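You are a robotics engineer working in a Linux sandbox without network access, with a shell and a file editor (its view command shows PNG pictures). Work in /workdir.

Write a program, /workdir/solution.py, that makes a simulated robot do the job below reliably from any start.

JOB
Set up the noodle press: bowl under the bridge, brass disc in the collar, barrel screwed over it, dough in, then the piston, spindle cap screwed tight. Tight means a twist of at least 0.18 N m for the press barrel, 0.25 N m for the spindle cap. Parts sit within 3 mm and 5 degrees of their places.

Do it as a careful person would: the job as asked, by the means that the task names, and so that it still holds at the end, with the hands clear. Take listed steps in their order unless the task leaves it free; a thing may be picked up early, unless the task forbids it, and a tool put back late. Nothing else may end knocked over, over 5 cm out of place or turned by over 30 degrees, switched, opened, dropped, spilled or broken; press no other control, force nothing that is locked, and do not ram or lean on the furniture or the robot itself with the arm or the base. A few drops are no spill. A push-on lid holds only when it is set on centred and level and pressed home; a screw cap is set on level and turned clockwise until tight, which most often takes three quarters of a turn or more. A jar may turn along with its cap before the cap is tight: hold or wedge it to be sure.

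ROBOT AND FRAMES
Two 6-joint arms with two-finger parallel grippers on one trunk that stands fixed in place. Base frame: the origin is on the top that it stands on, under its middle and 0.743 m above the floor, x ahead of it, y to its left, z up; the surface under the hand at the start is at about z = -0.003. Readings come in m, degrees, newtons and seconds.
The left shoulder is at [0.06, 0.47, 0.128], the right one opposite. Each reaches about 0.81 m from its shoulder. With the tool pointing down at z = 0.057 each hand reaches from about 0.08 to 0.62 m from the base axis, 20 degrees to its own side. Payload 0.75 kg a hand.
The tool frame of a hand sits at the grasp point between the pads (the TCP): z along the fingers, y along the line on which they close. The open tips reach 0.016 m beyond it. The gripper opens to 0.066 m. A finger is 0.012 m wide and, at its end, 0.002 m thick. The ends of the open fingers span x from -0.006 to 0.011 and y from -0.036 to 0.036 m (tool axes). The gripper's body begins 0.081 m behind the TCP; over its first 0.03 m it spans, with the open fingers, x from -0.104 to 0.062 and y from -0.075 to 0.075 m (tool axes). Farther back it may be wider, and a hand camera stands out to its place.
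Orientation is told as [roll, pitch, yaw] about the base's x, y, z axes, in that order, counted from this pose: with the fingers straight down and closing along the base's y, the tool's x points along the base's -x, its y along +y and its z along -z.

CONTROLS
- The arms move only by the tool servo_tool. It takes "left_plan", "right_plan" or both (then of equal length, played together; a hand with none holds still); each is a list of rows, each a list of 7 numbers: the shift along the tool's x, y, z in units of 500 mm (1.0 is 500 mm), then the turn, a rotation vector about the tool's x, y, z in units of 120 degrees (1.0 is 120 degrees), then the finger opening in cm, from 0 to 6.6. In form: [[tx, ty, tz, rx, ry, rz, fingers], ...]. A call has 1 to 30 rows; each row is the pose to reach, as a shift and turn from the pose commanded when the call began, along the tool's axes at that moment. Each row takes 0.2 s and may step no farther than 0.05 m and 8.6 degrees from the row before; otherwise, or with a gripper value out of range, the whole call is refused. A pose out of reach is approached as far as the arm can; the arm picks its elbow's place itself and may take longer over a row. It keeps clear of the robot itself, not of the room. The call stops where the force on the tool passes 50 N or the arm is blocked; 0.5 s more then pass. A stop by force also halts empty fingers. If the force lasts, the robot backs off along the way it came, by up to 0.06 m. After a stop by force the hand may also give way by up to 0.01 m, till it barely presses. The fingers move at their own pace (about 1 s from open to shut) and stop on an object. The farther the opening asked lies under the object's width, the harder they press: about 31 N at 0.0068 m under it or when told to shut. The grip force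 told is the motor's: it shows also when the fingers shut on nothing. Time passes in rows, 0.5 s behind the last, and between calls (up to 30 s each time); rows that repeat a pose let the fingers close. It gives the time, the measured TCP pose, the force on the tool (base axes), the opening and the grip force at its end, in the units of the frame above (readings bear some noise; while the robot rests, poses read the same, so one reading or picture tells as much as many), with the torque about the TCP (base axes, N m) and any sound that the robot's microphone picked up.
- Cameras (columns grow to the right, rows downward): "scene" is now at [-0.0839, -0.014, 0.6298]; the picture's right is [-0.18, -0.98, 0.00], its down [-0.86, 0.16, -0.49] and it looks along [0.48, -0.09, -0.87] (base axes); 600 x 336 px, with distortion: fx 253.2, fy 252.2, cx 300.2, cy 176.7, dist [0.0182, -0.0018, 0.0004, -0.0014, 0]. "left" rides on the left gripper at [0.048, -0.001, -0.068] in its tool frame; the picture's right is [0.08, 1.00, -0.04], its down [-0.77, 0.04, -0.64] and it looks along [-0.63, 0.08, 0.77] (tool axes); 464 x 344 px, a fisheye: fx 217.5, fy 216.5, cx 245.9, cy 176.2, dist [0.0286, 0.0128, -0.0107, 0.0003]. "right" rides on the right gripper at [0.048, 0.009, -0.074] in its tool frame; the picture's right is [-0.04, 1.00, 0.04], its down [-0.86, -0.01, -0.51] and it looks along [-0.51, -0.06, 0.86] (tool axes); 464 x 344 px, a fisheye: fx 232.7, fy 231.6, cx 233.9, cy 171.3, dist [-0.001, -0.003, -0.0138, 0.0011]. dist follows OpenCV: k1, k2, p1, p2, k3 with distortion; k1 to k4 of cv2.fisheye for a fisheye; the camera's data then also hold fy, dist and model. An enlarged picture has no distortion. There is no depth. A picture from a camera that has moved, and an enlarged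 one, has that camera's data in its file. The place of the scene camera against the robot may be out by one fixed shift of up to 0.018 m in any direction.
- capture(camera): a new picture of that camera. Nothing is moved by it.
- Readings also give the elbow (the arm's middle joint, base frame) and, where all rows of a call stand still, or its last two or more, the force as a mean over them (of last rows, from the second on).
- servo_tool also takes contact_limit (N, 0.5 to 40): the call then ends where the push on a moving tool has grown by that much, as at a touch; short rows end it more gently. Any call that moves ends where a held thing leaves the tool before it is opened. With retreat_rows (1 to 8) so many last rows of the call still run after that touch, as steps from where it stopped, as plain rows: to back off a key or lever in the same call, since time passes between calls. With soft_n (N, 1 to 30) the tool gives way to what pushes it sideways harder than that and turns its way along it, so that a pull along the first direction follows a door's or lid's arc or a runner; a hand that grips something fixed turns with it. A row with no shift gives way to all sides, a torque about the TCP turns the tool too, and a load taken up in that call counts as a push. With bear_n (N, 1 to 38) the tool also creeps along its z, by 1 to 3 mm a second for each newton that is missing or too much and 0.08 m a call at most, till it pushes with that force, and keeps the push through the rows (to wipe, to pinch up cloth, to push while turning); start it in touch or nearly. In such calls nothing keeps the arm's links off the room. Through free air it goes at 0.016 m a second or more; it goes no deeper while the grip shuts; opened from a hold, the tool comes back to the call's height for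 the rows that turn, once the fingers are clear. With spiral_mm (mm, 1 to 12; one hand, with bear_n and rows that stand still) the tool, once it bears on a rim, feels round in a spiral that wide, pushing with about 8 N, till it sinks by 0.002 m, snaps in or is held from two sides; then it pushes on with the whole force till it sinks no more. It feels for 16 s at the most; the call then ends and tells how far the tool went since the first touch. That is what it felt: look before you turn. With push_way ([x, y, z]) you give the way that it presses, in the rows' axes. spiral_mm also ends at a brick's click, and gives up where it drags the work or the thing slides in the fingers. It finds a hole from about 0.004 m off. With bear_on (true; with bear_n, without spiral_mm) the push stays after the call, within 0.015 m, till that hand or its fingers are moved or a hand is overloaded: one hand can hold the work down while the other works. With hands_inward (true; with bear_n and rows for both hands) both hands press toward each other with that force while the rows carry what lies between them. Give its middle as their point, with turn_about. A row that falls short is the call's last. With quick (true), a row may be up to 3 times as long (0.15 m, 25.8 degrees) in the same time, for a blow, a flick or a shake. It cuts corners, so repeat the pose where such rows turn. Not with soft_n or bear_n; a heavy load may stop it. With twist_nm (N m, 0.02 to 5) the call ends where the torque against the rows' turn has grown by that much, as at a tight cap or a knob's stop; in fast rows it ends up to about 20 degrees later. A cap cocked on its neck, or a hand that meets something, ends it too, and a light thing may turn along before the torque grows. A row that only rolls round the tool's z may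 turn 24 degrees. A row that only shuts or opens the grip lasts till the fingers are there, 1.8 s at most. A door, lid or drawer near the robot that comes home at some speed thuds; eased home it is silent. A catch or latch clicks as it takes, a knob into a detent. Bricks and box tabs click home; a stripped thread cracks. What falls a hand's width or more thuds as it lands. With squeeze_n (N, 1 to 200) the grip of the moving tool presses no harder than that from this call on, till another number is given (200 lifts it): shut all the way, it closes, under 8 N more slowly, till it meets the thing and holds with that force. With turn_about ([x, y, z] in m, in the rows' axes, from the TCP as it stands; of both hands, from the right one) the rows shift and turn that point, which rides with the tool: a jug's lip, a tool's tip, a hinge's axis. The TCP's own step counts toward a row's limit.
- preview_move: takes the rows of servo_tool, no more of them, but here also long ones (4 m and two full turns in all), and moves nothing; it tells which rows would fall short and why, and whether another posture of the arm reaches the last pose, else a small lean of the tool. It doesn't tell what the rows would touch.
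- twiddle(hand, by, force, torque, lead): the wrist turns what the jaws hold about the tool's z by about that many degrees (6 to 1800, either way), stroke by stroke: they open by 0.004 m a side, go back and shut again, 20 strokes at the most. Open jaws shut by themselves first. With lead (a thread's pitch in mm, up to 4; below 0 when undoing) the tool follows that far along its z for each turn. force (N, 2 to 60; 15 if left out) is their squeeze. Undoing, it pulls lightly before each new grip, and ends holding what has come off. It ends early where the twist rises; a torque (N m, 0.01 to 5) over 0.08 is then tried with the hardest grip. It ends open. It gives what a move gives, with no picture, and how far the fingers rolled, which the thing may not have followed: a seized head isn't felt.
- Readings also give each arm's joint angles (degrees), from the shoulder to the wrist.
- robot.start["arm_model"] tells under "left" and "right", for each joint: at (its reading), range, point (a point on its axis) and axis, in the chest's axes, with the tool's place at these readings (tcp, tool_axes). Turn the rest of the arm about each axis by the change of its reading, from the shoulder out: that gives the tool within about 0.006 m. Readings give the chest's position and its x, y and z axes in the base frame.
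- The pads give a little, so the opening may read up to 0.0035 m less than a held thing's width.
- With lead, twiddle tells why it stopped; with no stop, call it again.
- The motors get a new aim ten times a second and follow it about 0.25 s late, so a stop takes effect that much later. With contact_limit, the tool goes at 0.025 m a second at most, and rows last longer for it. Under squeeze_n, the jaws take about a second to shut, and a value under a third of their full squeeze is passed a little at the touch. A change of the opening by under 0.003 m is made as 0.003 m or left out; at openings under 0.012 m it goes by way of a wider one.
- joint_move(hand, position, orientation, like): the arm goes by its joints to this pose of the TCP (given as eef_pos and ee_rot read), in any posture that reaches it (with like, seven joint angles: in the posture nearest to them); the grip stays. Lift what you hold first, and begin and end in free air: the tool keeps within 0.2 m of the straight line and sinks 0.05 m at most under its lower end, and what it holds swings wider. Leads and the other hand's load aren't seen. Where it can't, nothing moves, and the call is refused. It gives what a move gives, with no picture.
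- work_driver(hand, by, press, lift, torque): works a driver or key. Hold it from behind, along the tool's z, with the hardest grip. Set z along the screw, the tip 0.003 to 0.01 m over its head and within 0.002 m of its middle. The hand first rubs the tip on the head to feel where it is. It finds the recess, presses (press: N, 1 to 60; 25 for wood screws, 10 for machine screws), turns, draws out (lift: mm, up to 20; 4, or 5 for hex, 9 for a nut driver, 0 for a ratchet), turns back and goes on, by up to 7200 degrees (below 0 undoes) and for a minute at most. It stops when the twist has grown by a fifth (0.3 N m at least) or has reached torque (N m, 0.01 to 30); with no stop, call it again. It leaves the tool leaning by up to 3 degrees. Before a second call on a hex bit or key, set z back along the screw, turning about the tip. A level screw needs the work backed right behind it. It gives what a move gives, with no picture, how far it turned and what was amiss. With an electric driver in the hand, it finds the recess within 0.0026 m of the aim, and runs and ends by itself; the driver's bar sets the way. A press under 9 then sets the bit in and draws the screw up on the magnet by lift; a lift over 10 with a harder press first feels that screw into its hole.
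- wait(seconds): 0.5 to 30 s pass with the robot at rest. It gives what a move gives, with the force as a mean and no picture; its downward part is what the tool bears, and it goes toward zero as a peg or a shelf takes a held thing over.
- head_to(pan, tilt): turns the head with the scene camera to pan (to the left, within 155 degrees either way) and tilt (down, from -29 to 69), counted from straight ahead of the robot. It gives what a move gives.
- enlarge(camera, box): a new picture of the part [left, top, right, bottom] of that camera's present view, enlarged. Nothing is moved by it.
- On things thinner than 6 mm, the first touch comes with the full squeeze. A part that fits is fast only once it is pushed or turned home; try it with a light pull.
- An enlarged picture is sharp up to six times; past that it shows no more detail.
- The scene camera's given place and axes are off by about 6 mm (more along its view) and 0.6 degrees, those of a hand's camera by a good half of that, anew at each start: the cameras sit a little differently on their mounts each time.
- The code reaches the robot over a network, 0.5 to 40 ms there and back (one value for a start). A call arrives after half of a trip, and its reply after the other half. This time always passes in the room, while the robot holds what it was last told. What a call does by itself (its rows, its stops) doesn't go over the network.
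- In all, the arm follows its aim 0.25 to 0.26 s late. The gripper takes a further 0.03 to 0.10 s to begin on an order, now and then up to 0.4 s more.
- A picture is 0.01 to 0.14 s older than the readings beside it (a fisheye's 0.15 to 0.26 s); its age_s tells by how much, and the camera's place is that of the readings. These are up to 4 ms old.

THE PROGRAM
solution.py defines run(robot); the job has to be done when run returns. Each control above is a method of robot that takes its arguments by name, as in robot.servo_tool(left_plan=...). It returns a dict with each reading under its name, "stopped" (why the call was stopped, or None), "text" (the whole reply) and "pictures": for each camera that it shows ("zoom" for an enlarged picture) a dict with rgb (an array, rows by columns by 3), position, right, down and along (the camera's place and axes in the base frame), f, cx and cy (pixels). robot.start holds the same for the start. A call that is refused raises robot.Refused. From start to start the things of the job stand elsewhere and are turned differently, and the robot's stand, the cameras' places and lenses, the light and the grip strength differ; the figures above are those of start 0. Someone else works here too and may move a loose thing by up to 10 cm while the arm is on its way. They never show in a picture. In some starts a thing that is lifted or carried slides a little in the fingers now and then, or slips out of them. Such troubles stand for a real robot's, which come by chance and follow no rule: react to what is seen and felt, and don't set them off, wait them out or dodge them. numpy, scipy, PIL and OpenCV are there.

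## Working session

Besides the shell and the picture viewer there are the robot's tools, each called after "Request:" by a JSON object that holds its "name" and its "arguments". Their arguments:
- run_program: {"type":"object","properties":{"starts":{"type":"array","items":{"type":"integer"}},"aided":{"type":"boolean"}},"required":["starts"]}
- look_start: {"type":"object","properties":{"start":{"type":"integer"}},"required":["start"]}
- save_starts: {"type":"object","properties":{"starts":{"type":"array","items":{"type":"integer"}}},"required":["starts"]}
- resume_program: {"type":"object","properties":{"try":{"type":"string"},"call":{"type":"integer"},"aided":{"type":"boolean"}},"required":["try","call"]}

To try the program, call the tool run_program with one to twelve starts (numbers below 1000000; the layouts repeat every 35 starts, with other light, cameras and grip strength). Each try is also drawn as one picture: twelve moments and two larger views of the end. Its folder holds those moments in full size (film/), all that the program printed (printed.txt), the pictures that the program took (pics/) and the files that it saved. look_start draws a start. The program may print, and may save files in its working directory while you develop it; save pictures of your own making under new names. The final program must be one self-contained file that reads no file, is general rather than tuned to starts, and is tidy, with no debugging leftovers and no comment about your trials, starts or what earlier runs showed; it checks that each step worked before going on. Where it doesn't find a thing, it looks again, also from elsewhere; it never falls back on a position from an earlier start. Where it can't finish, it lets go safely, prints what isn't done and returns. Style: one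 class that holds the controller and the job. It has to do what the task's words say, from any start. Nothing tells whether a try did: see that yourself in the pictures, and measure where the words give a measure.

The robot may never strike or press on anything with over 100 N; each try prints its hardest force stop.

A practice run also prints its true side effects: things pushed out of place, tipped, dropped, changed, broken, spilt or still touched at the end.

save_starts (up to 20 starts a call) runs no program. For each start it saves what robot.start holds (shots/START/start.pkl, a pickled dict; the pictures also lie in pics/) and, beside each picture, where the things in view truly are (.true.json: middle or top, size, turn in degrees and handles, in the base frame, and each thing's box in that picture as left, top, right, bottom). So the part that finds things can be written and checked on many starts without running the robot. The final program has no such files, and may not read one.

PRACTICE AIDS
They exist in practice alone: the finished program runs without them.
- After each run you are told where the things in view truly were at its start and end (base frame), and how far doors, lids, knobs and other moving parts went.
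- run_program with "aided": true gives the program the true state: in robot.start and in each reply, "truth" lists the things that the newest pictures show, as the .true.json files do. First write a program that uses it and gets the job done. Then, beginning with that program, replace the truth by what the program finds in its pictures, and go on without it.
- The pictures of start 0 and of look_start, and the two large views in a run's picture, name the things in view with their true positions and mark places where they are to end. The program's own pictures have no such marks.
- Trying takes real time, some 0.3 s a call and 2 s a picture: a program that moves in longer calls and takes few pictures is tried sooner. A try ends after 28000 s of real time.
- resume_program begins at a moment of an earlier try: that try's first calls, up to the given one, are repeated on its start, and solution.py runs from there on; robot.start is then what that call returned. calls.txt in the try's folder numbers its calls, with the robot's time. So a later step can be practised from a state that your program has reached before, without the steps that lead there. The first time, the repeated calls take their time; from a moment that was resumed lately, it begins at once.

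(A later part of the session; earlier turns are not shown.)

Request:
{"name": "run_program", "arguments": {"starts": [210,211,212,213,214,215,216,217,218,219,220,221]}}

```text
start 210: the program ran to its end; ended at 1087 s after 798 calls; force stops 0; side effects: none; picture: runs/041_start210/film.png
truly, at the start (base frame, m): noodle press stand middle [0.188, -0.08, 0.051], turned 43.0 degrees; blue-rimmed bowl middle [0.157, -0.283, 0.028], turned 125.0 degrees; press bridge middle [0.39, -0.171, 0.015], turned 63.0 degrees; brass noodle disc middle [0.457, 0.088, 0.014], turned -85.0 degrees; rice dough roll middle [0.359, 0.248, 0.027], turned 150.0 degrees; green piston middle [0.505, 0.23, 0.018], turned 15.0 degrees; press barrel middle [0.245, 0.126, 0.032], turned 83.0 degrees; spindle cap middle [0.274, 0.313, 0.017], turned -87.0 degrees; blue board middle [0.308, -0.058, 0.002], turned 80.0 degrees; slotted steel disc middle [0.419, 0.003, 0.014], turned 80.0 degrees
truly, at the end (base frame, m): noodle press stand middle [0.189, -0.081, 0.051], turned 42.0 degrees; blue-rimmed bowl middle [0.189, -0.081, 0.041], turned 153.0 degrees; press bridge middle [0.188, -0.082, 0.08], turned 41.0 degrees; brass noodle disc middle [0.189, -0.082, 0.09], turned -133.0 degrees; rice dough roll middle [0.189, -0.082, 0.118], turned 77.0 degrees; green piston middle [0.188, -0.082, 0.149], turned -52.0 degrees; press barrel middle [0.188, -0.082, 0.125], turned -52.0 degrees; spindle cap middle [0.188, -0.082, 0.207], turned -75.0 degrees; red gift box left inner wall middle [0.393, 0.631, -0.002], turned to -0.0 degrees (shut 90.0, open 0.0); red gift box left wall top middle [0.395, 0.663, -0.002], turned to -0.0 degrees (shut 90.0, open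 0.0); red gift box left outer wall middle [0.396, 0.696, -0.002], turned to -0.0 degrees (shut 90.0, open 0.0); red gift box left back ear middle [0.32, 0.71, -0.002], turned to 0.0 degrees (shut 90.0, open 0.0); red gift box left lid wing middle [0.242, 0.722, -0.002], turned to 0.0 degrees (shut 90.0, open 0.0); red gift box left front ear middle [0.474, 0.704, -0.002], turned to -0.0 degrees (shut 90.0, open 0.0); red gift box back wall middle [0.322, 0.812, -0.002], turned to -0.0 degrees (shut 90.0, open 0.0); red gift box middle [0.401, 0.808, -0.002], turned 88.0 degrees
truly, parts that move: red gift box left inner wall turns from 90 (shut) to 0 (open) degrees: -0 at the start, -0 to -0 on the way, -0 at the end; red gift box left wall top turns from 90 (shut) to 0 (open) degrees: -0 at the start, -0 to -0 on the way, -0 at the end; red gift box left outer wall turns from 90 (shut) to 0 (open) degrees: -0 at the start, -0 to -0 on the way, -0 at the end; red gift box left back ear turns from 90 (shut) to 0 (open) degrees: 0 at the start, 0 to 0 on the way, 0 at the end; red gift box left lid wing turns from 90 (shut) to 0 (open) degrees: 0 at the start, 0 to 0 on the way, 0 at the end; red gift box left front ear turns from 90 (shut) to 0 (open) degrees: -0 at the start, -0 to -0 on the way, -0 at the end; red gift box back wall turns from 90 (shut) to 0 (open) degrees: -0 at the start, -0 to -0 on the way, -0 at the end
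The noodle press is set up.

start 211: the program ran to its end; ended at 1056 s after 759 calls; force stops 0; side effects: none; picture: runs/041_start211/film.png
truly, at the start (base frame, m): noodle press stand middle [0.252, 0.051, 0.05], turned 90.0 degrees; blue-rimmed bowl middle [0.144, -0.114, 0.027], turned -72.0 degrees; press bridge middle [0.382, -0.127, 0.015], turned -159.0 degrees; brass noodle disc middle [0.474, 0.186, 0.013], turned -21.0 degrees; rice dough roll middle [0.453, 0.009, 0.027], turned 37.0 degrees; green piston middle [0.155, 0.186, 0.017], turned 126.0 degrees; press barrel middle [0.291, 0.531, 0.023], turned 90.0 degrees; spindle cap middle [0.142, 0.312, 0.02], turned -92.0 degrees; blue board middle [0.304, 0.063, 0.001], turned 84.0 degrees; slotted steel disc middle [0.412, 0.135, 0.013], turned 84.0 degrees
truly, at the end (base frame, m): noodle press stand middle [0.251, 0.051, 0.05], turned 89.0 degrees; blue-rimmed bowl middle [0.251, 0.051, 0.04], turned -86.0 degrees; press bridge middle [0.251, 0.051, 0.08], turned -91.0 degrees; brass noodle disc middle [0.251, 0.051, 0.09], turned -36.0 degrees; rice dough roll middle [0.253, 0.053, 0.118], turned 15.0 degrees; green piston middle [0.25, 0.051, 0.15], turned 139.0 degrees; press barrel middle [0.251, 0.051, 0.125], turned 131.0 degrees; spindle cap middle [0.251, 0.051, 0.208], turned -52.0 degrees; slotted steel disc middle [0.412, 0.135, 0.013], turned 84.0 degrees; red gift box left inner wall middle [0.431, 0.779, -0.002], turned to -0.0 degrees (shut 90.0, open 0.0)
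truly, parts that move: red gift box left inner wall turns from 90 (shut) to 0 (open) degrees: -0 at the start, -0 to -0 on the way, -0 at the end; red gift box left wall top turns from 90 (shut) to 0 (open) degrees: -0 at the start, -0 to -0 on the way, -0 at the end; red gift box left back ear turns from 90 (shut) to 0 (open) degrees: 0 at the start, 0 to 0 on the way, 0 at the end; red gift box left lid wing turns from 90 (shut) to 0 (open) degrees: 0 at the start, 0 to 0 on the way, 0 at the end; red gift box left outer wall turns from 90 (shut) to 0 (open) degrees: -0 at the start, -0 to -0 on the way, -0 at the end; red gift box left front ear turns from 90 (shut) to 0 (open) degrees: -0 at the start, -0 to -0 on the way, -0 at the end; red gift box lid turns from 90 (shut) to 0 (open) degrees: -0 at the start, -0 to -0 on the way, -0 at the end
The noodle press is set up.

start 212: the program ran to its end; ended at 1136 s after 818 calls; force stops 0; side effects: none; picture: runs/041_start212/film.png
truly, at the start (base frame, m): noodle press stand middle [0.359, -0.098, 0.048], turned 177.0 degrees; blue-rimmed bowl middle [0.229, -0.357, 0.025], turned -51.0 degrees; press bridge middle [0.15, -0.147, 0.01], turned 110.0 degrees; brass noodle disc middle [0.491, 0.198, 0.011], turned -119.0 degrees; rice dough roll middle [0.485, 0.053, 0.024], turned -120.0 degrees; green piston middle [0.365, 0.087, 0.015], turned -86.0 degrees; press barrel middle [0.312, 0.034, 0.029], turned 35.0 degrees; spindle cap middle [0.365, 0.312, 0.014], turned -84.0 degrees; slotted steel disc middle [0.427, 0.035, 0.011], turned 92.0 degrees; blue board middle [0.332, -0.047, -0.001], turned 92.0 degrees
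truly, at the end (base frame, m): noodle press stand middle [0.36, -0.1, 0.048], turned 178.0 degrees; blue-rimmed bowl middle [0.36, -0.099, 0.038], turned -39.0 degrees; press bridge middle [0.359, -0.1, 0.077], turned -3.0 degrees; brass noodle disc middle [0.359, -0.099, 0.087], turned 177.0 degrees; rice dough roll middle [0.361, -0.099, 0.115], turned -118.0 degrees; green piston middle [0.359, -0.099, 0.147], turned -102.0 degrees; press barrel middle [0.359, -0.1, 0.122], turned 40.0 degrees; spindle cap middle [0.359, -0.1, 0.205], turned 8.0 degrees; red gift box left inner wall middle [0.343, 0.755, -0.005], turned to -0.0 degrees (shut 90.0, open 0.0); red gift box left wall top middle [0.341, 0.787, -0.005], turned to -0.0 degrees (shut 90.0, open 0.0)
truly, parts that move: red gift box left inner wall turns from 90 (shut) to 0 (open) degrees: -0 at the start, -0 to -0 on the way, -0 at the end; red gift box left wall top turns from 90 (shut) to 0 (open) degrees: -0 at the start, -0 to -0 on the way, -0 at the end; red gift box left outer wall turns from 90 (shut) to 0 (open) degrees: -0 at the start, -0 to -0 on the way, -0 at the end; red gift box left front ear turns from 90 (shut) to 0 (open) degrees: -0 at the start, -0 to -0 on the way, -0 at the end; red gift box left back ear turns from 90 (shut) to 0 (open) degrees: 0 at the start, 0 to 0 on the way, 0 at the end
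The noodle press is set up.

start 213: the program ran to its end; ended at 1117 s after 802 calls; force stops 0; side effects: none; picture: runs/041_start213/film.png
truly, at the start (base frame, m): noodle press stand middle [0.219, -0.016, 0.053], turned -10.0 degrees; blue-rimmed bowl middle [0.242, -0.18, 0.03], turned 63.0 degrees; press bridge middle [0.458, -0.165, 0.017], turned 110.0 degrees; brass noodle disc middle [0.491, 0.184, 0.016], turned 107.0 degrees; rice dough roll middle [0.385, 0.179, 0.03], turned -36.0 degrees; green piston middle [0.484, 0.317, 0.02], turned 151.0 degrees; press barrel middle [0.388, -0.065, 0.035], turned 109.0 degrees; spindle cap middle [0.225, 0.326, 0.024], turned 175.0 degrees; slotted steel disc middle [0.447, 0.086, 0.016], turned 91.0 degrees; blue board middle [0.355, 0.002, 0.004], turned 91.0 degrees
truly, at the end (base frame, m): noodle press stand middle [0.218, -0.017, 0.053], turned -10.0 degrees; blue-rimmed bowl middle [0.218, -0.015, 0.043], turned 102.0 degrees; press bridge middle [0.216, -0.017, 0.084], turned 169.0 degrees; brass noodle disc middle [0.216, -0.017, 0.094], turned 66.0 degrees; rice dough roll middle [0.213, -0.018, 0.123], turned -58.0 degrees; press barrel middle [0.215, -0.017, 0.131], turned 156.0 degrees; spindle cap middle [0.213, -0.017, 0.217], turned -3.0 degrees; red gift box left inner wall middle [0.378, 0.79, 0.001], turned to -0.0 degrees (shut 90.0, open 0.0)
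truly, parts that move: red gift box left inner wall turns from 90 (shut) to 0 (open) degrees: -0 at the start, -0 to -0 on the way, -0 at the end; red gift box left wall top turns from 90 (shut) to 0 (open) degrees: -0 at the start, -0 to -0 on the way, -0 at the end
Setback: the piston is not where it was
The noodle press is set up.

start 214: the program ran to its end; ended at 794 s after 999 calls; force stops 0; side effects: np disc on the floor; picture: runs/041_start214/film.png
truly, at the start (base frame, m): noodle press stand middle [0.232, 0.059, 0.053], turned 109.0 degrees; blue-rimmed bowl middle [0.176, -0.256, 0.029], turned -134.0 degrees; press bridge middle [0.437, -0.237, 0.016], turned 102.0 degrees; brass noodle disc middle [0.536, -0.058, 0.012], turned 64.0 degrees; rice dough roll middle [0.526, -0.008, 0.029], turned 176.0 degrees; green piston middle [0.245, 0.274, 0.019], turned 111.0 degrees; press barrel middle [0.507, 0.272, 0.029], turned -116.0 degrees; spindle cap middle [0.379, 0.092, 0.027], turned -91.0 degrees; blue board middle [0.353, -0.06, 0.003], turned 84.0 degrees; slotted steel disc middle [0.459, 0.008, 0.015], turned 84.0 degrees
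truly, at the end (base frame, m): noodle press stand middle [0.232, 0.059, 0.053], turned 109.0 degrees; blue-rimmed bowl middle [0.233, 0.059, 0.042], turned -83.0 degrees; press bridge middle [0.232, 0.06, 0.083], turned 110.0 degrees; rice dough roll middle [0.526, -0.006, 0.029], turned 177.0 degrees; green piston middle [0.245, 0.274, 0.019], turned 111.0 degrees; press barrel middle [0.507, 0.272, 0.029], turned -116.0 degrees; spindle cap middle [0.379, 0.092, 0.027], turned -91.0 degrees; red gift box left inner wall middle [0.449, 0.671, 0.0], turned to -0.0 degrees (shut 90.0, open 0.0); red gift box left wall top middle [0.462, 0.701, 0.0], turned to -0.0 degrees (shut 90.0, open 0.0); red gift box left outer wall middle [0.475, 0.731, 0.0], turned to -0.0 degrees (shut 90.0, open 0.0); red gift box left back ear middle [0.409, 0.772, 0.0], turned to 0.0 degrees (shut 90.0, open 0.0); red gift box left front ear middle [0.55, 0.711, 0.0], turned to -0.0 degrees (shut 90.0, open 0.0)
truly, parts that move: red gift box left inner wall turns from 90 (shut) to 0 (open) degrees: -0 at the start, -0 to -0 on the way, -0 at the end; red gift box left wall top turns from 90 (shut) to 0 (open) degrees: -0 at the start, -0 to -0 on the way, -0 at the end; red gift box left outer wall turns from 90 (shut) to 0 (open) degrees: -0 at the start, -0 to -0 on the way, -0 at the end; red gift box left back ear turns from 90 (shut) to 0 (open) degrees: 0 at the start, 0 to 0 on the way, 0 at the end; red gift box left front ear turns from 90 (shut) to 0 (open) degrees: -0 at the start, -0 to -0 on the way, -0 at the end; red gift box left lid wing turns from 90 (shut) to 0 (open) degrees: 0 at the start, 0 to 0 on the way, 0 at the end
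Setback: stopped in row 7 (right hand): the held thing left the tool; the commanded pose is now the measured one
Setback: the disc is not found
Setback: the disc is not found
Setback: the disc is not found
Setback: the disc is not found
Setback: the disc is not found
Setback: the disc is not found
Setback: the disc is not found
Setback: the disc is not found
Setback: the disc is not found
Setback: the disc is not found
Setback: the disc is not found
Setback: the disc is not found
Setback: the disc is not found
Setback: the disc is not found
Setback: the disc is not found
Setback: the disc is not found
Setback: the disc is not found
Setback: the disc is not found
Setback: the disc is not found
Not done: disc, barrel, dough, piston, cap

start 215: the program ran to its end; ended at 1032 s after 760 calls; force stops 0; side effects: none; picture: runs/041_start215/film.png
truly, at the start (base frame, m): noodle press stand middle [0.175, -0.034, 0.055], turned 97.0 degrees; blue-rimmed bowl middle [0.16, -0.322, 0.031], turned 76.0 degrees; press bridge middle [0.425, -0.256, 0.018], turned 76.0 degrees; brass noodle disc middle [0.348, 0.124, 0.016], turned 108.0 degrees; rice dough roll middle [0.373, 0.343, 0.021], turned 176.0 degrees; green piston middle [0.468, -0.021, 0.021], turned -101.0 degrees; press barrel middle [0.19, 0.232, 0.036], turned 179.0 degrees; spindle cap middle [0.52, 0.196, 0.023], turned -29.0 degrees; blue board middle [0.319, -0.048, 0.004], turned 84.0 degrees; slotted steel disc middle [0.424, 0.02, 0.016], turned 84.0 degrees
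truly, at the end (base frame, m): noodle press stand middle [0.174, -0.034, 0.055], turned 97.0 degrees; blue-rimmed bowl middle [0.175, -0.034, 0.045], turned 53.0 degrees; press bridge middle [0.174, -0.035, 0.087], turned 96.0 degrees; brass noodle disc middle [0.175, -0.034, 0.097], turned 69.0 degrees; rice dough roll middle [0.174, -0.035, 0.126], turned 111.0 degrees; green piston middle [0.174, -0.034, 0.16], turned -66.0 degrees; press barrel middle [0.174, -0.035, 0.134], turned -149.0 degrees; spindle cap middle [0.174, -0.035, 0.222], turned -102.0 degrees; red gift box left inner wall middle [0.446, 0.715, 0.001], turned to -0.0 degrees (shut 90.0, open 0.0); red gift box left wall top middle [0.448, 0.747, 0.001], turned to -0.0 degrees (shut 90.0, open 0.0); red gift box left back ear middle [0.375, 0.797, 0.001], turned to 0.0 degrees (shut 90.0, open 0.0); red gift box left outer wall middle [0.45, 0.78, 0.001], turned to -0.0 degrees (shut 90.0, open 0.0); red gift box left lid wing middle [0.297, 0.811, 0.001], turned to 0.0 degrees (shut 90.0, open 0.0)
truly, parts that move: red gift box left inner wall turns from 90 (shut) to 0 (open) degrees: -0 at the start, -0 to -0 on the way, -0 at the end; red gift box left wall top turns from 90 (shut) to 0 (open) degrees: -0 at the start, -0 to -0 on the way, -0 at the end; red gift box left outer wall turns from 90 (shut) to 0 (open) degrees: -0 at the start, -0 to -0 on the way, -0 at the end; red gift box left back ear turns from 90 (shut) to 0 (open) degrees: 0 at the start, 0 to 0 on the way, 0 at the end; red gift box left lid wing turns from 90 (shut) to 0 (open) degrees: 0 at the start, 0 to 0 on the way, 0 at the end
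The noodle press is set up.

start 216: the program ran to its end; ended at 1043 s after 756 calls; force stops 0; side effects: none; picture: runs/041_start216/film.png
truly, at the start (base frame, m): noodle press stand middle [0.254, 0.194, 0.051], turned -2.0 degrees; blue-rimmed bowl middle [0.253, -0.062, 0.027], turned -152.0 degrees; press bridge middle [0.421, -0.187, 0.014], turned 105.0 degrees; brass noodle disc middle [0.18, -0.164, 0.013], turned 119.0 degrees; rice dough roll middle [0.419, 0.154, 0.027], turned -145.0 degrees; green piston middle [0.498, 0.233, 0.017], turned 128.0 degrees; press barrel middle [0.299, 0.461, 0.023], turned 73.0 degrees; spindle cap middle [0.454, 0.338, 0.021], turned -176.0 degrees; slotted steel disc middle [0.437, 0.054, 0.013], turned 88.0 degrees; blue board middle [0.34, -0.026, 0.0], turned 88.0 degrees
truly, at the end (base frame, m): noodle press stand middle [0.254, 0.195, 0.051], turned -2.0 degrees; blue-rimmed bowl middle [0.254, 0.196, 0.04], turned -152.0 degrees; press bridge middle [0.253, 0.195, 0.082], turned 177.0 degrees; rice dough roll middle [0.25, 0.195, 0.122], turned -161.0 degrees; green piston middle [0.252, 0.195, 0.155], turned 100.0 degrees; press barrel middle [0.252, 0.195, 0.13], turned -86.0 degrees; spindle cap middle [0.251, 0.195, 0.217], turned -158.0 degrees; red gift box left lid wing middle [0.346, 0.735, -0.003], turned to 0.0 degrees (shut 90.0, open 0.0); red gift box left back ear middle [0.419, 0.764, -0.003], turned to 0.0 degrees (shut 90.0, open 0.0); red gift box left inner wall middle [0.523, 0.731, -0.003], turned to -0.0 degrees (shut 90.0, open 0.0); red gift box left wall top middle [0.508, 0.759, -0.003], turned to -0.0 degrees (shut 90.0, open 0.0); red gift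 box tuck flap middle [0.238, 0.784, -0.003], turned to -0.0 degrees (shut 90.0, open 0.0)
truly, parts that move: red gift box left lid wing turns from 90 (shut) to 0 (open) degrees: 0 at the start, 0 to 0 on the way, 0 at the end; red gift box left back ear turns from 90 (shut) to 0 (open) degrees: 0 at the start, 0 to 0 on the way, 0 at the end; red gift box left inner wall turns from 90 (shut) to 0 (open) degrees: -0 at the start, -0 to -0 on the way, -0 at the end; red gift box tuck flap turns from 90 (shut) to 0 (open) degrees: -0 at the start, -0 to -0 on the way, -0 at the end; red gift box left wall top turns from 90 (shut) to 0 (open) degrees: -0 at the start, -0 to -0 on the way, -0 at the end; red gift box lid turns from 90 (shut) to 0 (open) degrees: -0 at the start, -0 to -0 on the way, -0 at the end; red gift box left outer wall turns from 90 (shut) to 0 (open) degrees: -0 at the start, -0 to -0 on the way, -0 at the end; red gift box back wall turns from 90 (shut) to 0 (open) degrees: -0 at the start, -0 to -0 on the way, -0 at the end
The noodle press is set up.

start 217: the program ran to its end; ended at 1086 s after 831 calls; force stops 0; side effects: none; picture: runs/041_start217/film.png
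truly, at the start (base frame, m): noodle press stand middle [0.208, -0.126, 0.052], turned -29.0 degrees; blue-rimmed bowl middle [0.24, -0.324, 0.029], turned 129.0 degrees; press bridge middle [0.417, -0.126, 0.016], turned -63.0 degrees; brass noodle disc middle [0.287, 0.181, 0.015], turned 119.0 degrees; rice dough roll middle [0.224, 0.359, 0.019], turned -76.0 degrees; green piston middle [0.448, 0.049, 0.019], turned -147.0 degrees; press barrel middle [0.319, 0.3, 0.024], turned 98.0 degrees; spindle cap middle [0.276, 0.069, 0.027], turned -118.0 degrees; slotted steel disc middle [0.392, 0.022, 0.015], turned 97.0 degrees; blue board middle [0.307, -0.07, 0.003], turned 97.0 degrees
truly, at the end (base frame, m): noodle press stand middle [0.209, -0.127, 0.052], turned -29.0 degrees; blue-rimmed bowl middle [0.209, -0.125, 0.042], turned 161.0 degrees; press bridge middle [0.208, -0.127, 0.082], turned -29.0 degrees; brass noodle disc middle [0.209, -0.128, 0.092], turned 128.0 degrees; rice dough roll middle [0.207, -0.128, 0.12], turned 86.0 degrees; green piston middle [0.208, -0.127, 0.152], turned -131.0 degrees; press barrel middle [0.208, -0.127, 0.127], turned -42.0 degrees; spindle cap middle [0.208, -0.127, 0.21], turned -40.0 degrees; red gift box left inner wall middle [0.284, 0.733, 0.0], turned to -0.0 degrees (shut 90.0, open 0.0); red gift box left wall top middle [0.281, 0.765, 0.0], turned to -0.0 degrees (shut 90.0, open 0.0); red gift box left outer wall middle [0.278, 0.798, 0.0], turned to -0.0 degrees (shut 90.0, open 0.0); red gift box left front ear middle [0.353, 0.817, 0.0], turned to -0.0 degrees (shut 90.0, open 0.0)
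truly, parts that move: red gift box left inner wall turns from 90 (shut) to 0 (open) degrees: -0 at the start, -0 to -0 on the way, -0 at the end; red gift box left wall top turns from 90 (shut) to 0 (open) degrees: -0 at the start, -0 to -0 on the way, -0 at the end; red gift box left outer wall turns from 90 (shut) to 0 (open) degrees: -0 at the start, -0 to -0 on the way, -0 at the end; red gift box left front ear turns from 90 (shut) to 0 (open) degrees: -0 at the start, -0 to -0 on the way, -0 at the end
The noodle press is set up.

start 218: the program ran to its end; ended at 1114 s after 813 calls; force stops 0; side effects: none; picture: runs/041_start218/film.png
truly, at the start (base frame, m): noodle press stand middle [0.165, -0.035, 0.049], turned -86.0 degrees; blue-rimmed bowl middle [0.13, -0.265, 0.026], turned -102.0 degrees; press bridge middle [0.318, -0.219, 0.014], turned 73.0 degrees; brass noodle disc middle [0.448, -0.006, 0.012], turned -120.0 degrees; rice dough roll middle [0.285, 0.186, 0.026], turned -52.0 degrees; green piston middle [0.119, 0.106, 0.016], turned -148.0 degrees; press barrel middle [0.408, 0.206, 0.031], turned 158.0 degrees; spindle cap middle [0.274, 0.401, 0.019], turned -167.0 degrees; slotted steel disc middle [0.381, 0.108, 0.012], turned 90.0 degrees; blue board middle [0.283, 0.028, 0.0], turned 90.0 degrees
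truly, at the end (base frame, m): noodle press stand middle [0.165, -0.035, 0.049], turned -86.0 degrees; blue-rimmed bowl middle [0.165, -0.035, 0.039], turned 126.0 degrees; press bridge middle [0.165, -0.034, 0.08], turned 94.0 degrees; brass noodle disc middle [0.165, -0.034, 0.089], turned -90.0 degrees; rice dough roll middle [0.165, -0.034, 0.117], turned -68.0 degrees; green piston middle [0.165, -0.035, 0.149], turned -143.0 degrees; press barrel middle [0.165, -0.034, 0.125], turned -82.0 degrees; spindle cap middle [0.165, -0.034, 0.208], turned 172.0 degrees; red gift box left inner wall middle [0.35, 0.757, -0.003], turned to -0.0 degrees (shut 90.0, open 0.0); slotted steel disc middle [0.381, 0.108, 0.012], turned 90.0 degrees; red gift box left wall top middle [0.349, 0.789, -0.003], turned to -0.0 degrees (shut 90.0, open 0.0)
truly, parts that move: red gift box left inner wall turns from 90 (shut) to 0 (open) degrees: -0 at the start, -0 to -0 on the way, -0 at the end; red gift box left wall top turns from 90 (shut) to 0 (open) degrees: -0 at the start, -0 to -0 on the way, -0 at the end; red gift box left outer wall turns from 90 (shut) to 0 (open) degrees: -0 at the start, -0 to -0 on the way, -0 at the end; red gift box left back ear turns from 90 (shut) to 0 (open) degrees: 0 at the start, 0 to 0 on the way, 0 at the end; red gift box left lid wing turns from 90 (shut) to 0 (open) degrees: 0 at the start, 0 to 0 on the way, 0 at the end; red gift box left front ear turns from 90 (shut) to 0 (open) degrees: -0 at the start, -0 to -0 on the way, -0 at the end
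The noodle press is set up.

start 219: the program ran to its end; ended at 1357 s after 992 calls; force stops 0; side effects: none; picture: runs/041_start219/film.png
truly, at the start (base frame, m): noodle press stand middle [0.154, 0.053, 0.046], turned -86.0 degrees; blue-rimmed bowl middle [0.214, -0.22, 0.025], turned -171.0 degrees; press bridge middle [0.441, -0.109, 0.012], turned 172.0 degrees; brass noodle disc middle [0.526, 0.309, 0.01], turned 151.0 degrees; rice dough roll middle [0.36, 0.182, 0.025], turned 108.0 degrees; green piston middle [0.472, 0.221, 0.015], turned 161.0 degrees; press barrel middle [0.331, -0.018, 0.03], turned -102.0 degrees; spindle cap middle [0.29, 0.37, 0.018], turned 32.0 degrees; blue board middle [0.333, 0.031, -0.002], turned 82.0 degrees; slotted steel disc middle [0.437, 0.097, 0.01], turned 82.0 degrees
truly, at the end (base frame, m): noodle press stand middle [0.148, 0.053, 0.045], turned -91.0 degrees; blue-rimmed bowl middle [0.148, 0.054, 0.035], turned -51.0 degrees; press bridge middle [0.145, 0.053, 0.077], turned -91.0 degrees; brass noodle disc middle [0.142, 0.053, 0.087], turned 74.0 degrees; rice dough roll middle [0.134, 0.054, 0.115], turned 63.0 degrees; green piston middle [0.129, 0.054, 0.148], turned 124.0 degrees; press barrel middle [0.135, 0.054, 0.123], turned 135.0 degrees; spindle cap middle [0.118, 0.055, 0.208], turned -169.0 degrees; red gift box left inner wall middle [0.482, 0.757, -0.005], turned to -0.0 degrees (shut 90.0, open 0.0); slotted steel disc middle [0.437, 0.097, 0.01], turned 82.0 degrees
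truly, parts that move: red gift box left inner wall turns from 90 (shut) to 0 (open) degrees: -0 at the start, -0 to -0 on the way, -0 at the end
Setback: the dough is not where it was
Setback: stopped in row 2 (left hand): the held thing left the tool; the commanded pose is now the measured one
Setback: the cap is not screwed down tight
Setback: stopped in row 2 (left hand): the held thing left the tool; the commanded pose is now the measured one
The noodle press is set up.

start 220: the program ran to its end; ended at 1005 s after 731 calls; force stops 0; side effects: none; picture: runs/041_start220/film.png
truly, at the start (base frame, m): noodle press stand middle [0.25, -0.055, 0.051], turned 35.0 degrees; blue-rimmed bowl middle [0.18, -0.256, 0.028], turned -129.0 degrees; press bridge middle [0.474, -0.238, 0.015], turned 73.0 degrees; brass noodle disc middle [0.501, 0.065, 0.014], turned 137.0 degrees; rice dough roll middle [0.3, 0.254, 0.027], turned 168.0 degrees; green piston middle [0.394, -0.053, 0.018], turned -49.0 degrees; press barrel middle [0.38, 0.125, 0.032], turned 6.0 degrees; spindle cap middle [0.213, 0.187, 0.026], turned -23.0 degrees; blue board middle [0.336, -0.083, 0.002], turned 89.0 degrees; slotted steel disc middle [0.433, 0.0, 0.014], turned 89.0 degrees
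truly, at the end (base frame, m): noodle press stand middle [0.251, -0.057, 0.051], turned 35.0 degrees; blue-rimmed bowl middle [0.252, -0.057, 0.041], turned -110.0 degrees; press bridge middle [0.251, -0.056, 0.082], turned 34.0 degrees; brass noodle disc middle [0.252, -0.056, 0.092], turned 116.0 degrees; rice dough roll middle [0.249, -0.058, 0.12], turned 162.0 degrees; green piston middle [0.251, -0.056, 0.152], turned -26.0 degrees; press barrel middle [0.251, -0.056, 0.127], turned -12.0 degrees; spindle cap middle [0.251, -0.056, 0.211], turned 21.0 degrees; red gift box left inner wall middle [0.438, 0.661, -0.001], turned to -0.0 degrees (shut 90.0, open 0.0); red gift box left wall top middle [0.439, 0.693, -0.001], turned to -0.0 degrees (shut 90.0, open 0.0); red gift box left back ear middle [0.363, 0.74, -0.001], turned to 0.0 degrees (shut 90.0, open 0.0); red gift box left outer wall middle [0.44, 0.726, -0.001], turned to -0.0 degrees (shut 90.0, open 0.0); red gift box left lid wing middle [0.285, 0.75, -0.001], turned to 0.0 degrees (shut 90.0, open 0.0); red gift box left front ear middle [0.517, 0.735, -0.001], turned to -0.0 degrees (shut 90.0, open 0.0); blue board middle [0.336, -0.083, 0.002], turned 89.0 degrees
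truly, parts that move: red gift box left inner wall turns from 90 (shut) to 0 (open) degrees: -0 at the start, -0 to -0 on the way, -0 at the end; red gift box left wall top turns from 90 (shut) to 0 (open) degrees: -0 at the start, -0 to -0 on the way, -0 at the end; red gift box left back ear turns from 90 (shut) to 0 (open) degrees: 0 at the start, 0 to 0 on the way, 0 at the end; red gift box left outer wall turns from 90 (shut) to 0 (open) degrees: -0 at the start, -0 to -0 on the way, -0 at the end; red gift box left lid wing turns from 90 (shut) to 0 (open) degrees: 0 at the start, 0 to 0 on the way, 0 at the end; red gift box left front ear turns from 90 (shut) to 0 (open) degrees: -0 at the start, -0 to -0 on the way, -0 at the end
The noodle press is set up.

start 221: the program ran to its end; ended at 1098 s after 827 calls; force stops 0; side effects: none; picture: runs/041_start221/film.png
truly, at the start (base frame, m): noodle press stand middle [0.319, 0.045, 0.047], turned -97.0 degrees; blue-rimmed bowl middle [0.218, -0.216, 0.024], turned -124.0 degrees; press bridge middle [0.441, -0.249, 0.012], turned -103.0 degrees; brass noodle disc middle [0.437, -0.094, 0.01], turned -91.0 degrees; rice dough roll middle [0.307, 0.334, 0.014], turned 16.0 degrees; green piston middle [0.504, 0.017, 0.015], turned 153.0 degrees; press barrel middle [0.193, 0.103, 0.028], turned -133.0 degrees; spindle cap middle [0.399, 0.314, 0.017], turned 3.0 degrees; blue board middle [0.335, -0.035, -0.001], turned 87.0 degrees; slotted steel disc middle [0.436, 0.04, 0.01], turned 87.0 degrees
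truly, at the end (base frame, m): noodle press stand middle [0.319, 0.046, 0.047], turned -97.0 degrees; blue-rimmed bowl middle [0.319, 0.047, 0.037], turned -100.0 degrees; press bridge middle [0.319, 0.045, 0.076], turned 83.0 degrees; brass noodle disc middle [0.319, 0.046, 0.086], turned -69.0 degrees; rice dough roll middle [0.317, 0.044, 0.113], turned -4.0 degrees; press barrel middle [0.319, 0.045, 0.121], turned -66.0 degrees; spindle cap middle [0.319, 0.045, 0.203], turned -129.0 degrees; red gift box left inner wall middle [0.421, 0.669, -0.005], turned to -0.0 degrees (shut 90.0, open 0.0); red gift box left wall top middle [0.421, 0.701, -0.005], turned to -0.0 degrees (shut 90.0, open 0.0); red gift box left outer wall middle [0.421, 0.734, -0.005], turned to -0.0 degrees (shut 90.0, open 0.0); red gift box left back ear middle [0.344, 0.745, -0.005], turned to 0.0 degrees (shut 90.0, open 0.0); red gift box left lid wing middle [0.265, 0.753, -0.005], turned to 0.0 degrees (shut 90.0, open 0.0); red gift box left front ear middle [0.498, 0.746, -0.005], turned to -0.0 degrees (shut 90.0, open 0.0)
truly, parts that move: red gift box left inner wall turns from 90 (shut) to 0 (open) degrees: -0 at the start, -0 to -0 on the way, -0 at the end; red gift box left wall top turns from 90 (shut) to 0 (open) degrees: -0 at the start, -0 to -0 on the way, -0 at the end; red gift box left back ear turns from 90 (shut) to 0 (open) degrees: 0 at the start, 0 to 0 on the way, 0 at the end; red gift box left outer wall turns from 90 (shut) to 0 (open) degrees: -0 at the start, -0 to -0 on the way, -0 at the end; red gift box left lid wing turns from 90 (shut) to 0 (open) degrees: 0 at the start, 0 to 0 on the way, 0 at the end; red gift box left front ear turns from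 90 (shut) to 0 (open) degrees: -0 at the start, -0 to -0 on the way, -0 at the end
Setback: the bridge is not where it was
The noodle press is set up.
```

View /workdir/runs/041_start214/film.png

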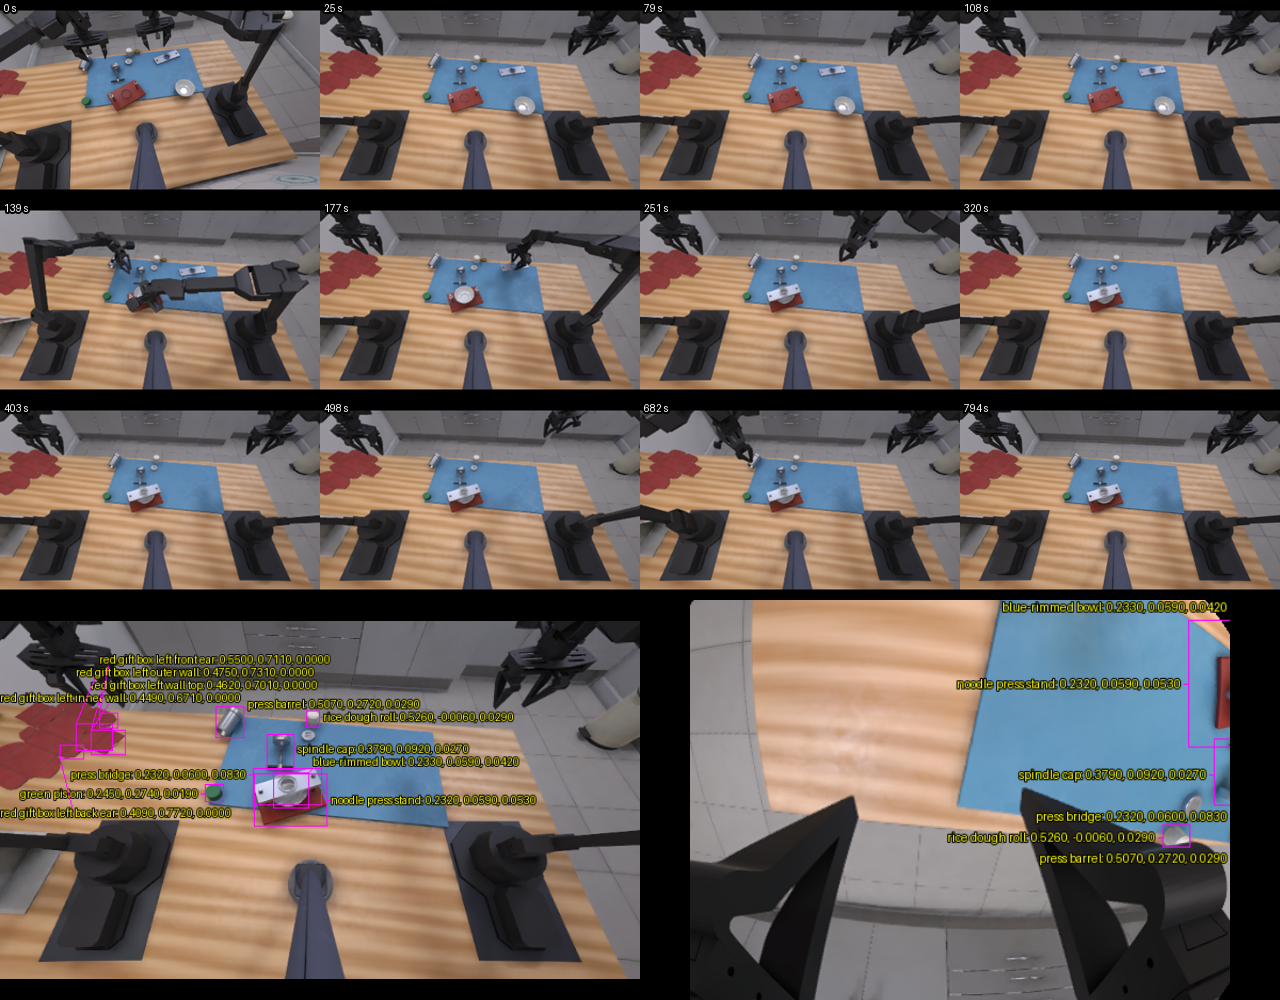

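View /workdir/runs/041_start219/film.png

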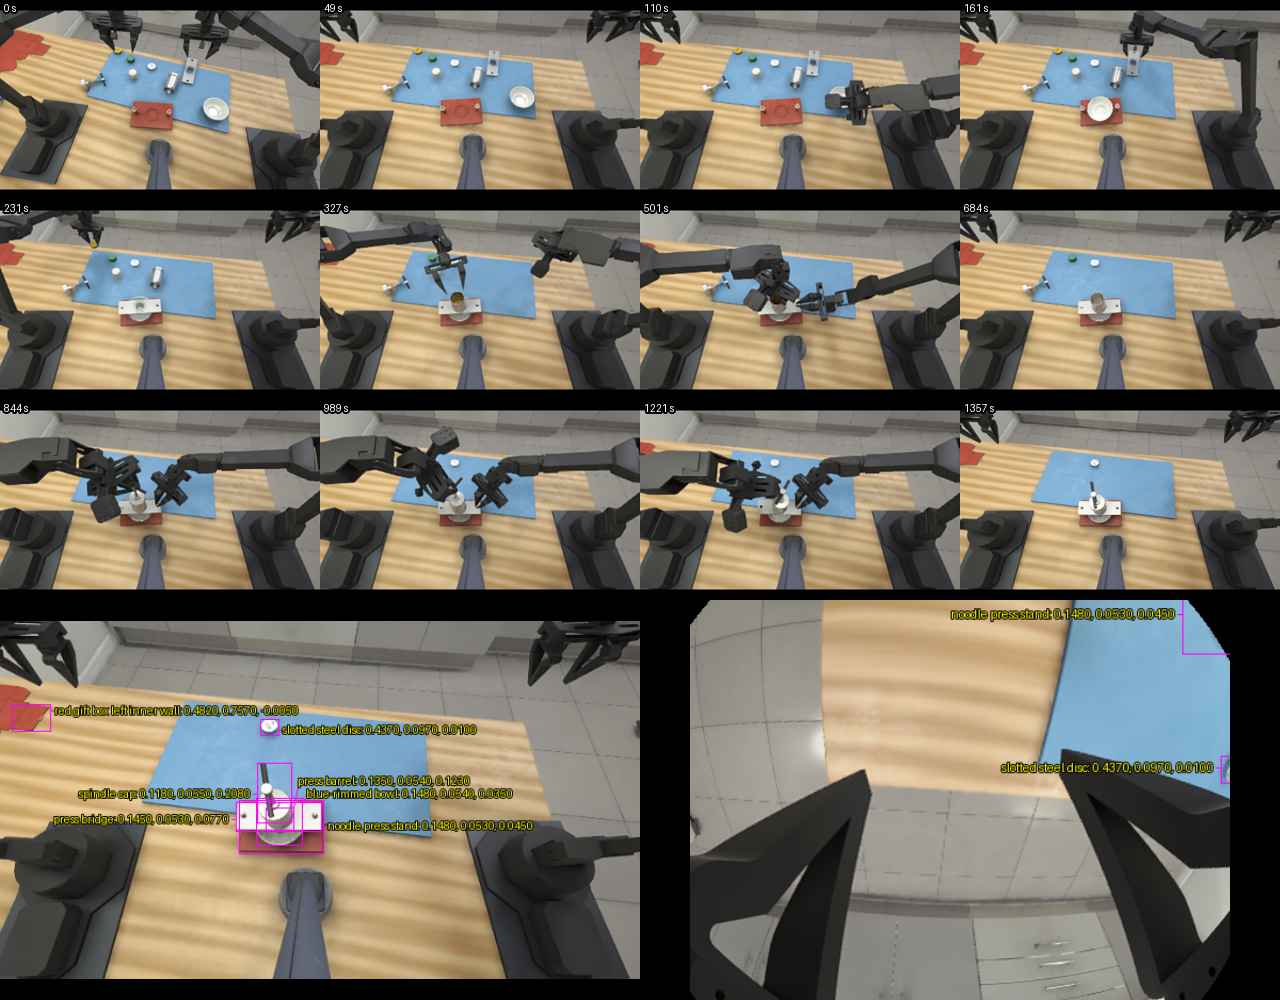

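```bash
cd /workdir && ls runs/041_start214 runs/041_start214/film && grep -n "left the tool" runs/041_start214/calls.txt | cut -c1-300; grep -n "left the tool" runs/041_start219/calls.txt | cut -c1-300; sed -n 1,5p runs/041_start214/calls.txt | cut -c1-300
```

```text
runs/041_start214:
calls.txt
film
film.png
pics
printed.txt
solution.py

runs/041_start214/film:
00_0s.png
01_25s.png
02_79s.png
03_108s.png
04_139s.png
05_177s.png
06_251s.png
07_320s.png
08_403s.png
09_498s.png
10_682s.png
11_794s.png
1 1.2 s head_to
2 1.2 s capture
3 4.6 s servo_tool
4 8.0 s servo_tool
5 8.0 s enlarge
```

```bash
cd /workdir && awk '$2>205 && $2<275' runs/041_start214/calls.txt | tr '\n' ';' | cut -c1-3000; echo; ls runs/041_start214/pics | grep png | sed -n 1,200p | tr '\n' ' '
```

```text
124 205.1 s servo_tool;125 210.5 s servo_tool;126 210.5 s enlarge;127 210.8 s enlarge;128 210.9 s enlarge;129 211.2 s enlarge;130 211.4 s enlarge;131 211.6 s enlarge;132 211.8 s enlarge;133 216.9 s servo_tool;134 216.9 s enlarge;135 217.1 s enlarge;136 218.3 s servo_tool;137 218.3 s enlarge;138 220.6 s servo_tool;139 222.8 s servo_tool;140 224.7 s servo_tool;141 226.8 s servo_tool;142 229.5 s servo_tool;143 230.7 s servo_tool;144 232.4 s servo_tool;145 234.2 s servo_tool;146 238.3 s servo_tool;147 238.4 s enlarge;148 238.6 s enlarge;149 238.8 s enlarge;150 239.0 s enlarge;151 239.2 s enlarge;152 239.4 s enlarge;153 239.6 s enlarge;154 239.7 s enlarge;155 239.7 s enlarge;156 239.8 s enlarge;157 239.8 s enlarge;158 239.9 s enlarge;159 243.6 s servo_tool;160 243.6 s enlarge;161 243.7 s enlarge;162 243.7 s enlarge;163 243.8 s enlarge;164 243.8 s enlarge;165 243.9 s enlarge;166 248.1 s servo_tool;167 251.1 s servo_tool;168 251.1 s enlarge;169 251.1 s enlarge;170 251.2 s enlarge;171 251.2 s enlarge;172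 251.3 s enlarge;173 251.3 s enlarge;174 255.4 s servo_tool;175 257.4 s servo_tool;176 257.4 s enlarge;177 257.4 s enlarge;178 257.5 s enlarge;179 257.5 s enlarge;180 257.6 s enlarge;181 257.6 s enlarge;182 260.9 s servo_tool;183 262.7 s servo_tool;184 262.7 s enlarge;185 262.8 s enlarge;186 262.8 s enlarge;187 262.9 s enlarge;188 262.9 s enlarge;189 262.9 s enlarge;190 266.6 s servo_tool;191 266.6 s enlarge;192 266.9 s enlarge;193 267.2 s enlarge;194 267.4 s enlarge;195 267.7 s enlarge;196 268.0 s enlarge;197 268.2 s enlarge;198 268.3 s enlarge;199 268.3 s enlarge;200 268.4 s enlarge;201 268.4 s enlarge;202 268.5 s enlarge;203 272.4 s servo_tool;204 272.4 s enlarge;205 272.5 s enlarge;206 272.5 s enlarge;207 272.6 s enlarge;208 272.6 s enlarge;209 272.7 s enlarge;

000_left.png 000_right.png 000_scene.png 002_scene.png 006_zoom.png 007_zoom.png 008_zoom.png 009_zoom.png 010_zoom.png 011_zoom.png 012_zoom.png 014_zoom.png 016_zoom.png 017_zoom.png 019_zoom.png 021_zoom.png 022_zoom.png 023_zoom.png 025_zoom.png 027_zoom.png 028_zoom.png 032_zoom.png 035_zoom.png 039_zoom.png 040_zoom.png 041_zoom.png 042_zoom.png 043_zoom.png 044_zoom.png 045_zoom.png 046_zoom.png 047_zoom.png 050_zoom.png 051_zoom.png 055_zoom.png 058_zoom.png 062_zoom.png 063_zoom.png 064_zoom.png 065_zoom.png 066_zoom.png 067_zoom.png 068_zoom.png 069_zoom.png 070_zoom.png 073_zoom.png 075_zoom.png 081_zoom.png 083_zoom.png 087_zoom.png 089_zoom.png 090_zoom.png 098_zoom.png 1000_zoom.png 1001_zoom.png 1003_zoom.png 1004_zoom.png 1005_zoom.png 1006_zoom.png 1007_zoom.png 1008_zoom.png 1009_zoom.png 1010_zoom.png 1011_zoom.png 1012_zoom.png 1013_zoom.png 1014_zoom.png 1016_zoom.png 1017_zoom.png 1018_zoom.png 1019_zoom.png 101_zoom.png 1020_zoom.png 1021_zoom.png 1024_zoom.png 1025_zoom.png 1026_zoom.png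 1027_zoom.png 1028_zoom.png 1029_zoom.png 102_zoom.png 1032_zoom.png 1033_zoom.png 1034_zoom.png 1035_zoom.png 1036_zoom.png 1037_zoom.png 103_zoom.png 1040_zoom.png 1041_zoom.png 1042_zoom.png 1043_zoom.png 1044_zoom.png 1045_zoom.png 104_zoom.png 108_zoom.png 109_zoom.png 110_zoom.png 111_zoom.png 112_zoom.png 113_zoom.png 114_zoom.png 115_zoom.png 118_zoom.png 120_zoom.png 126_zoom.png 128_zoom.png 132_zoom.png 134_zoom.png 135_zoom.png 140_zoom.png 143_zoom.png 144_zoom.png 145_zoom.png 146_zoom.png 150_zoom.png 151_zoom.png 152_zoom.png 153_zoom.png 154_zoom.png 155_zoom.png 156_zoom.png 158_zoom.png 159_zoom.png 161_zoom.png 173_zoom.png 174_zoom.png 175_zoom.png 176_zoom.png 177_zoom.png 178_zoom.png 179_zoom.png 180_zoom.png 181_zoom.png 182_zoom.png 183_zoom.png 184_zoom.png 186_zoom.png 187_zoom.png 188_zoom.png 189_zoom.png 190_zoom.png 191_zoom.png 195_zoom.png 196_zoom.png 197_zoom.png 198_zoom.png 199_zoom.png 200_zoom.png 203_zoom.png 204_zoom.png 205_zoom.png 206_zoom.png 207_zoom.png 208_zoom.png 211_zoom.png 212_zoom.png 213_zoom.png 214_zoom.png 215_zoom.png 216_zoom.png 219_zoom.png 220_zoom.png 221_zoom.png 222_zoom.png 223_zoom.png 224_zoom.png 225_zoom.png 226_zoom.png 227_zoom.png 228_zoom.png 229_zoom.png 230_zoom.png 232_zoom.png 233_zoom.png 234_zoom.png 235_zoom.png 236_zoom.png 237_zoom.png 240_zoom.png 241_zoom.png 242_zoom.png 243_zoom.png 244_zoom.png 245_zoom.png 249_zoom.png 250_zoom.png 251_zoom.png 252_zoom.png 253_zoom.png 254_zoom.png 255_zoom.png 256_zoom.png 257_zoom.png 258_zoom.png 261_zoom.png 262_zoom.png 263_zoom.png 264_zoom.png 265_zoom.png 
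```

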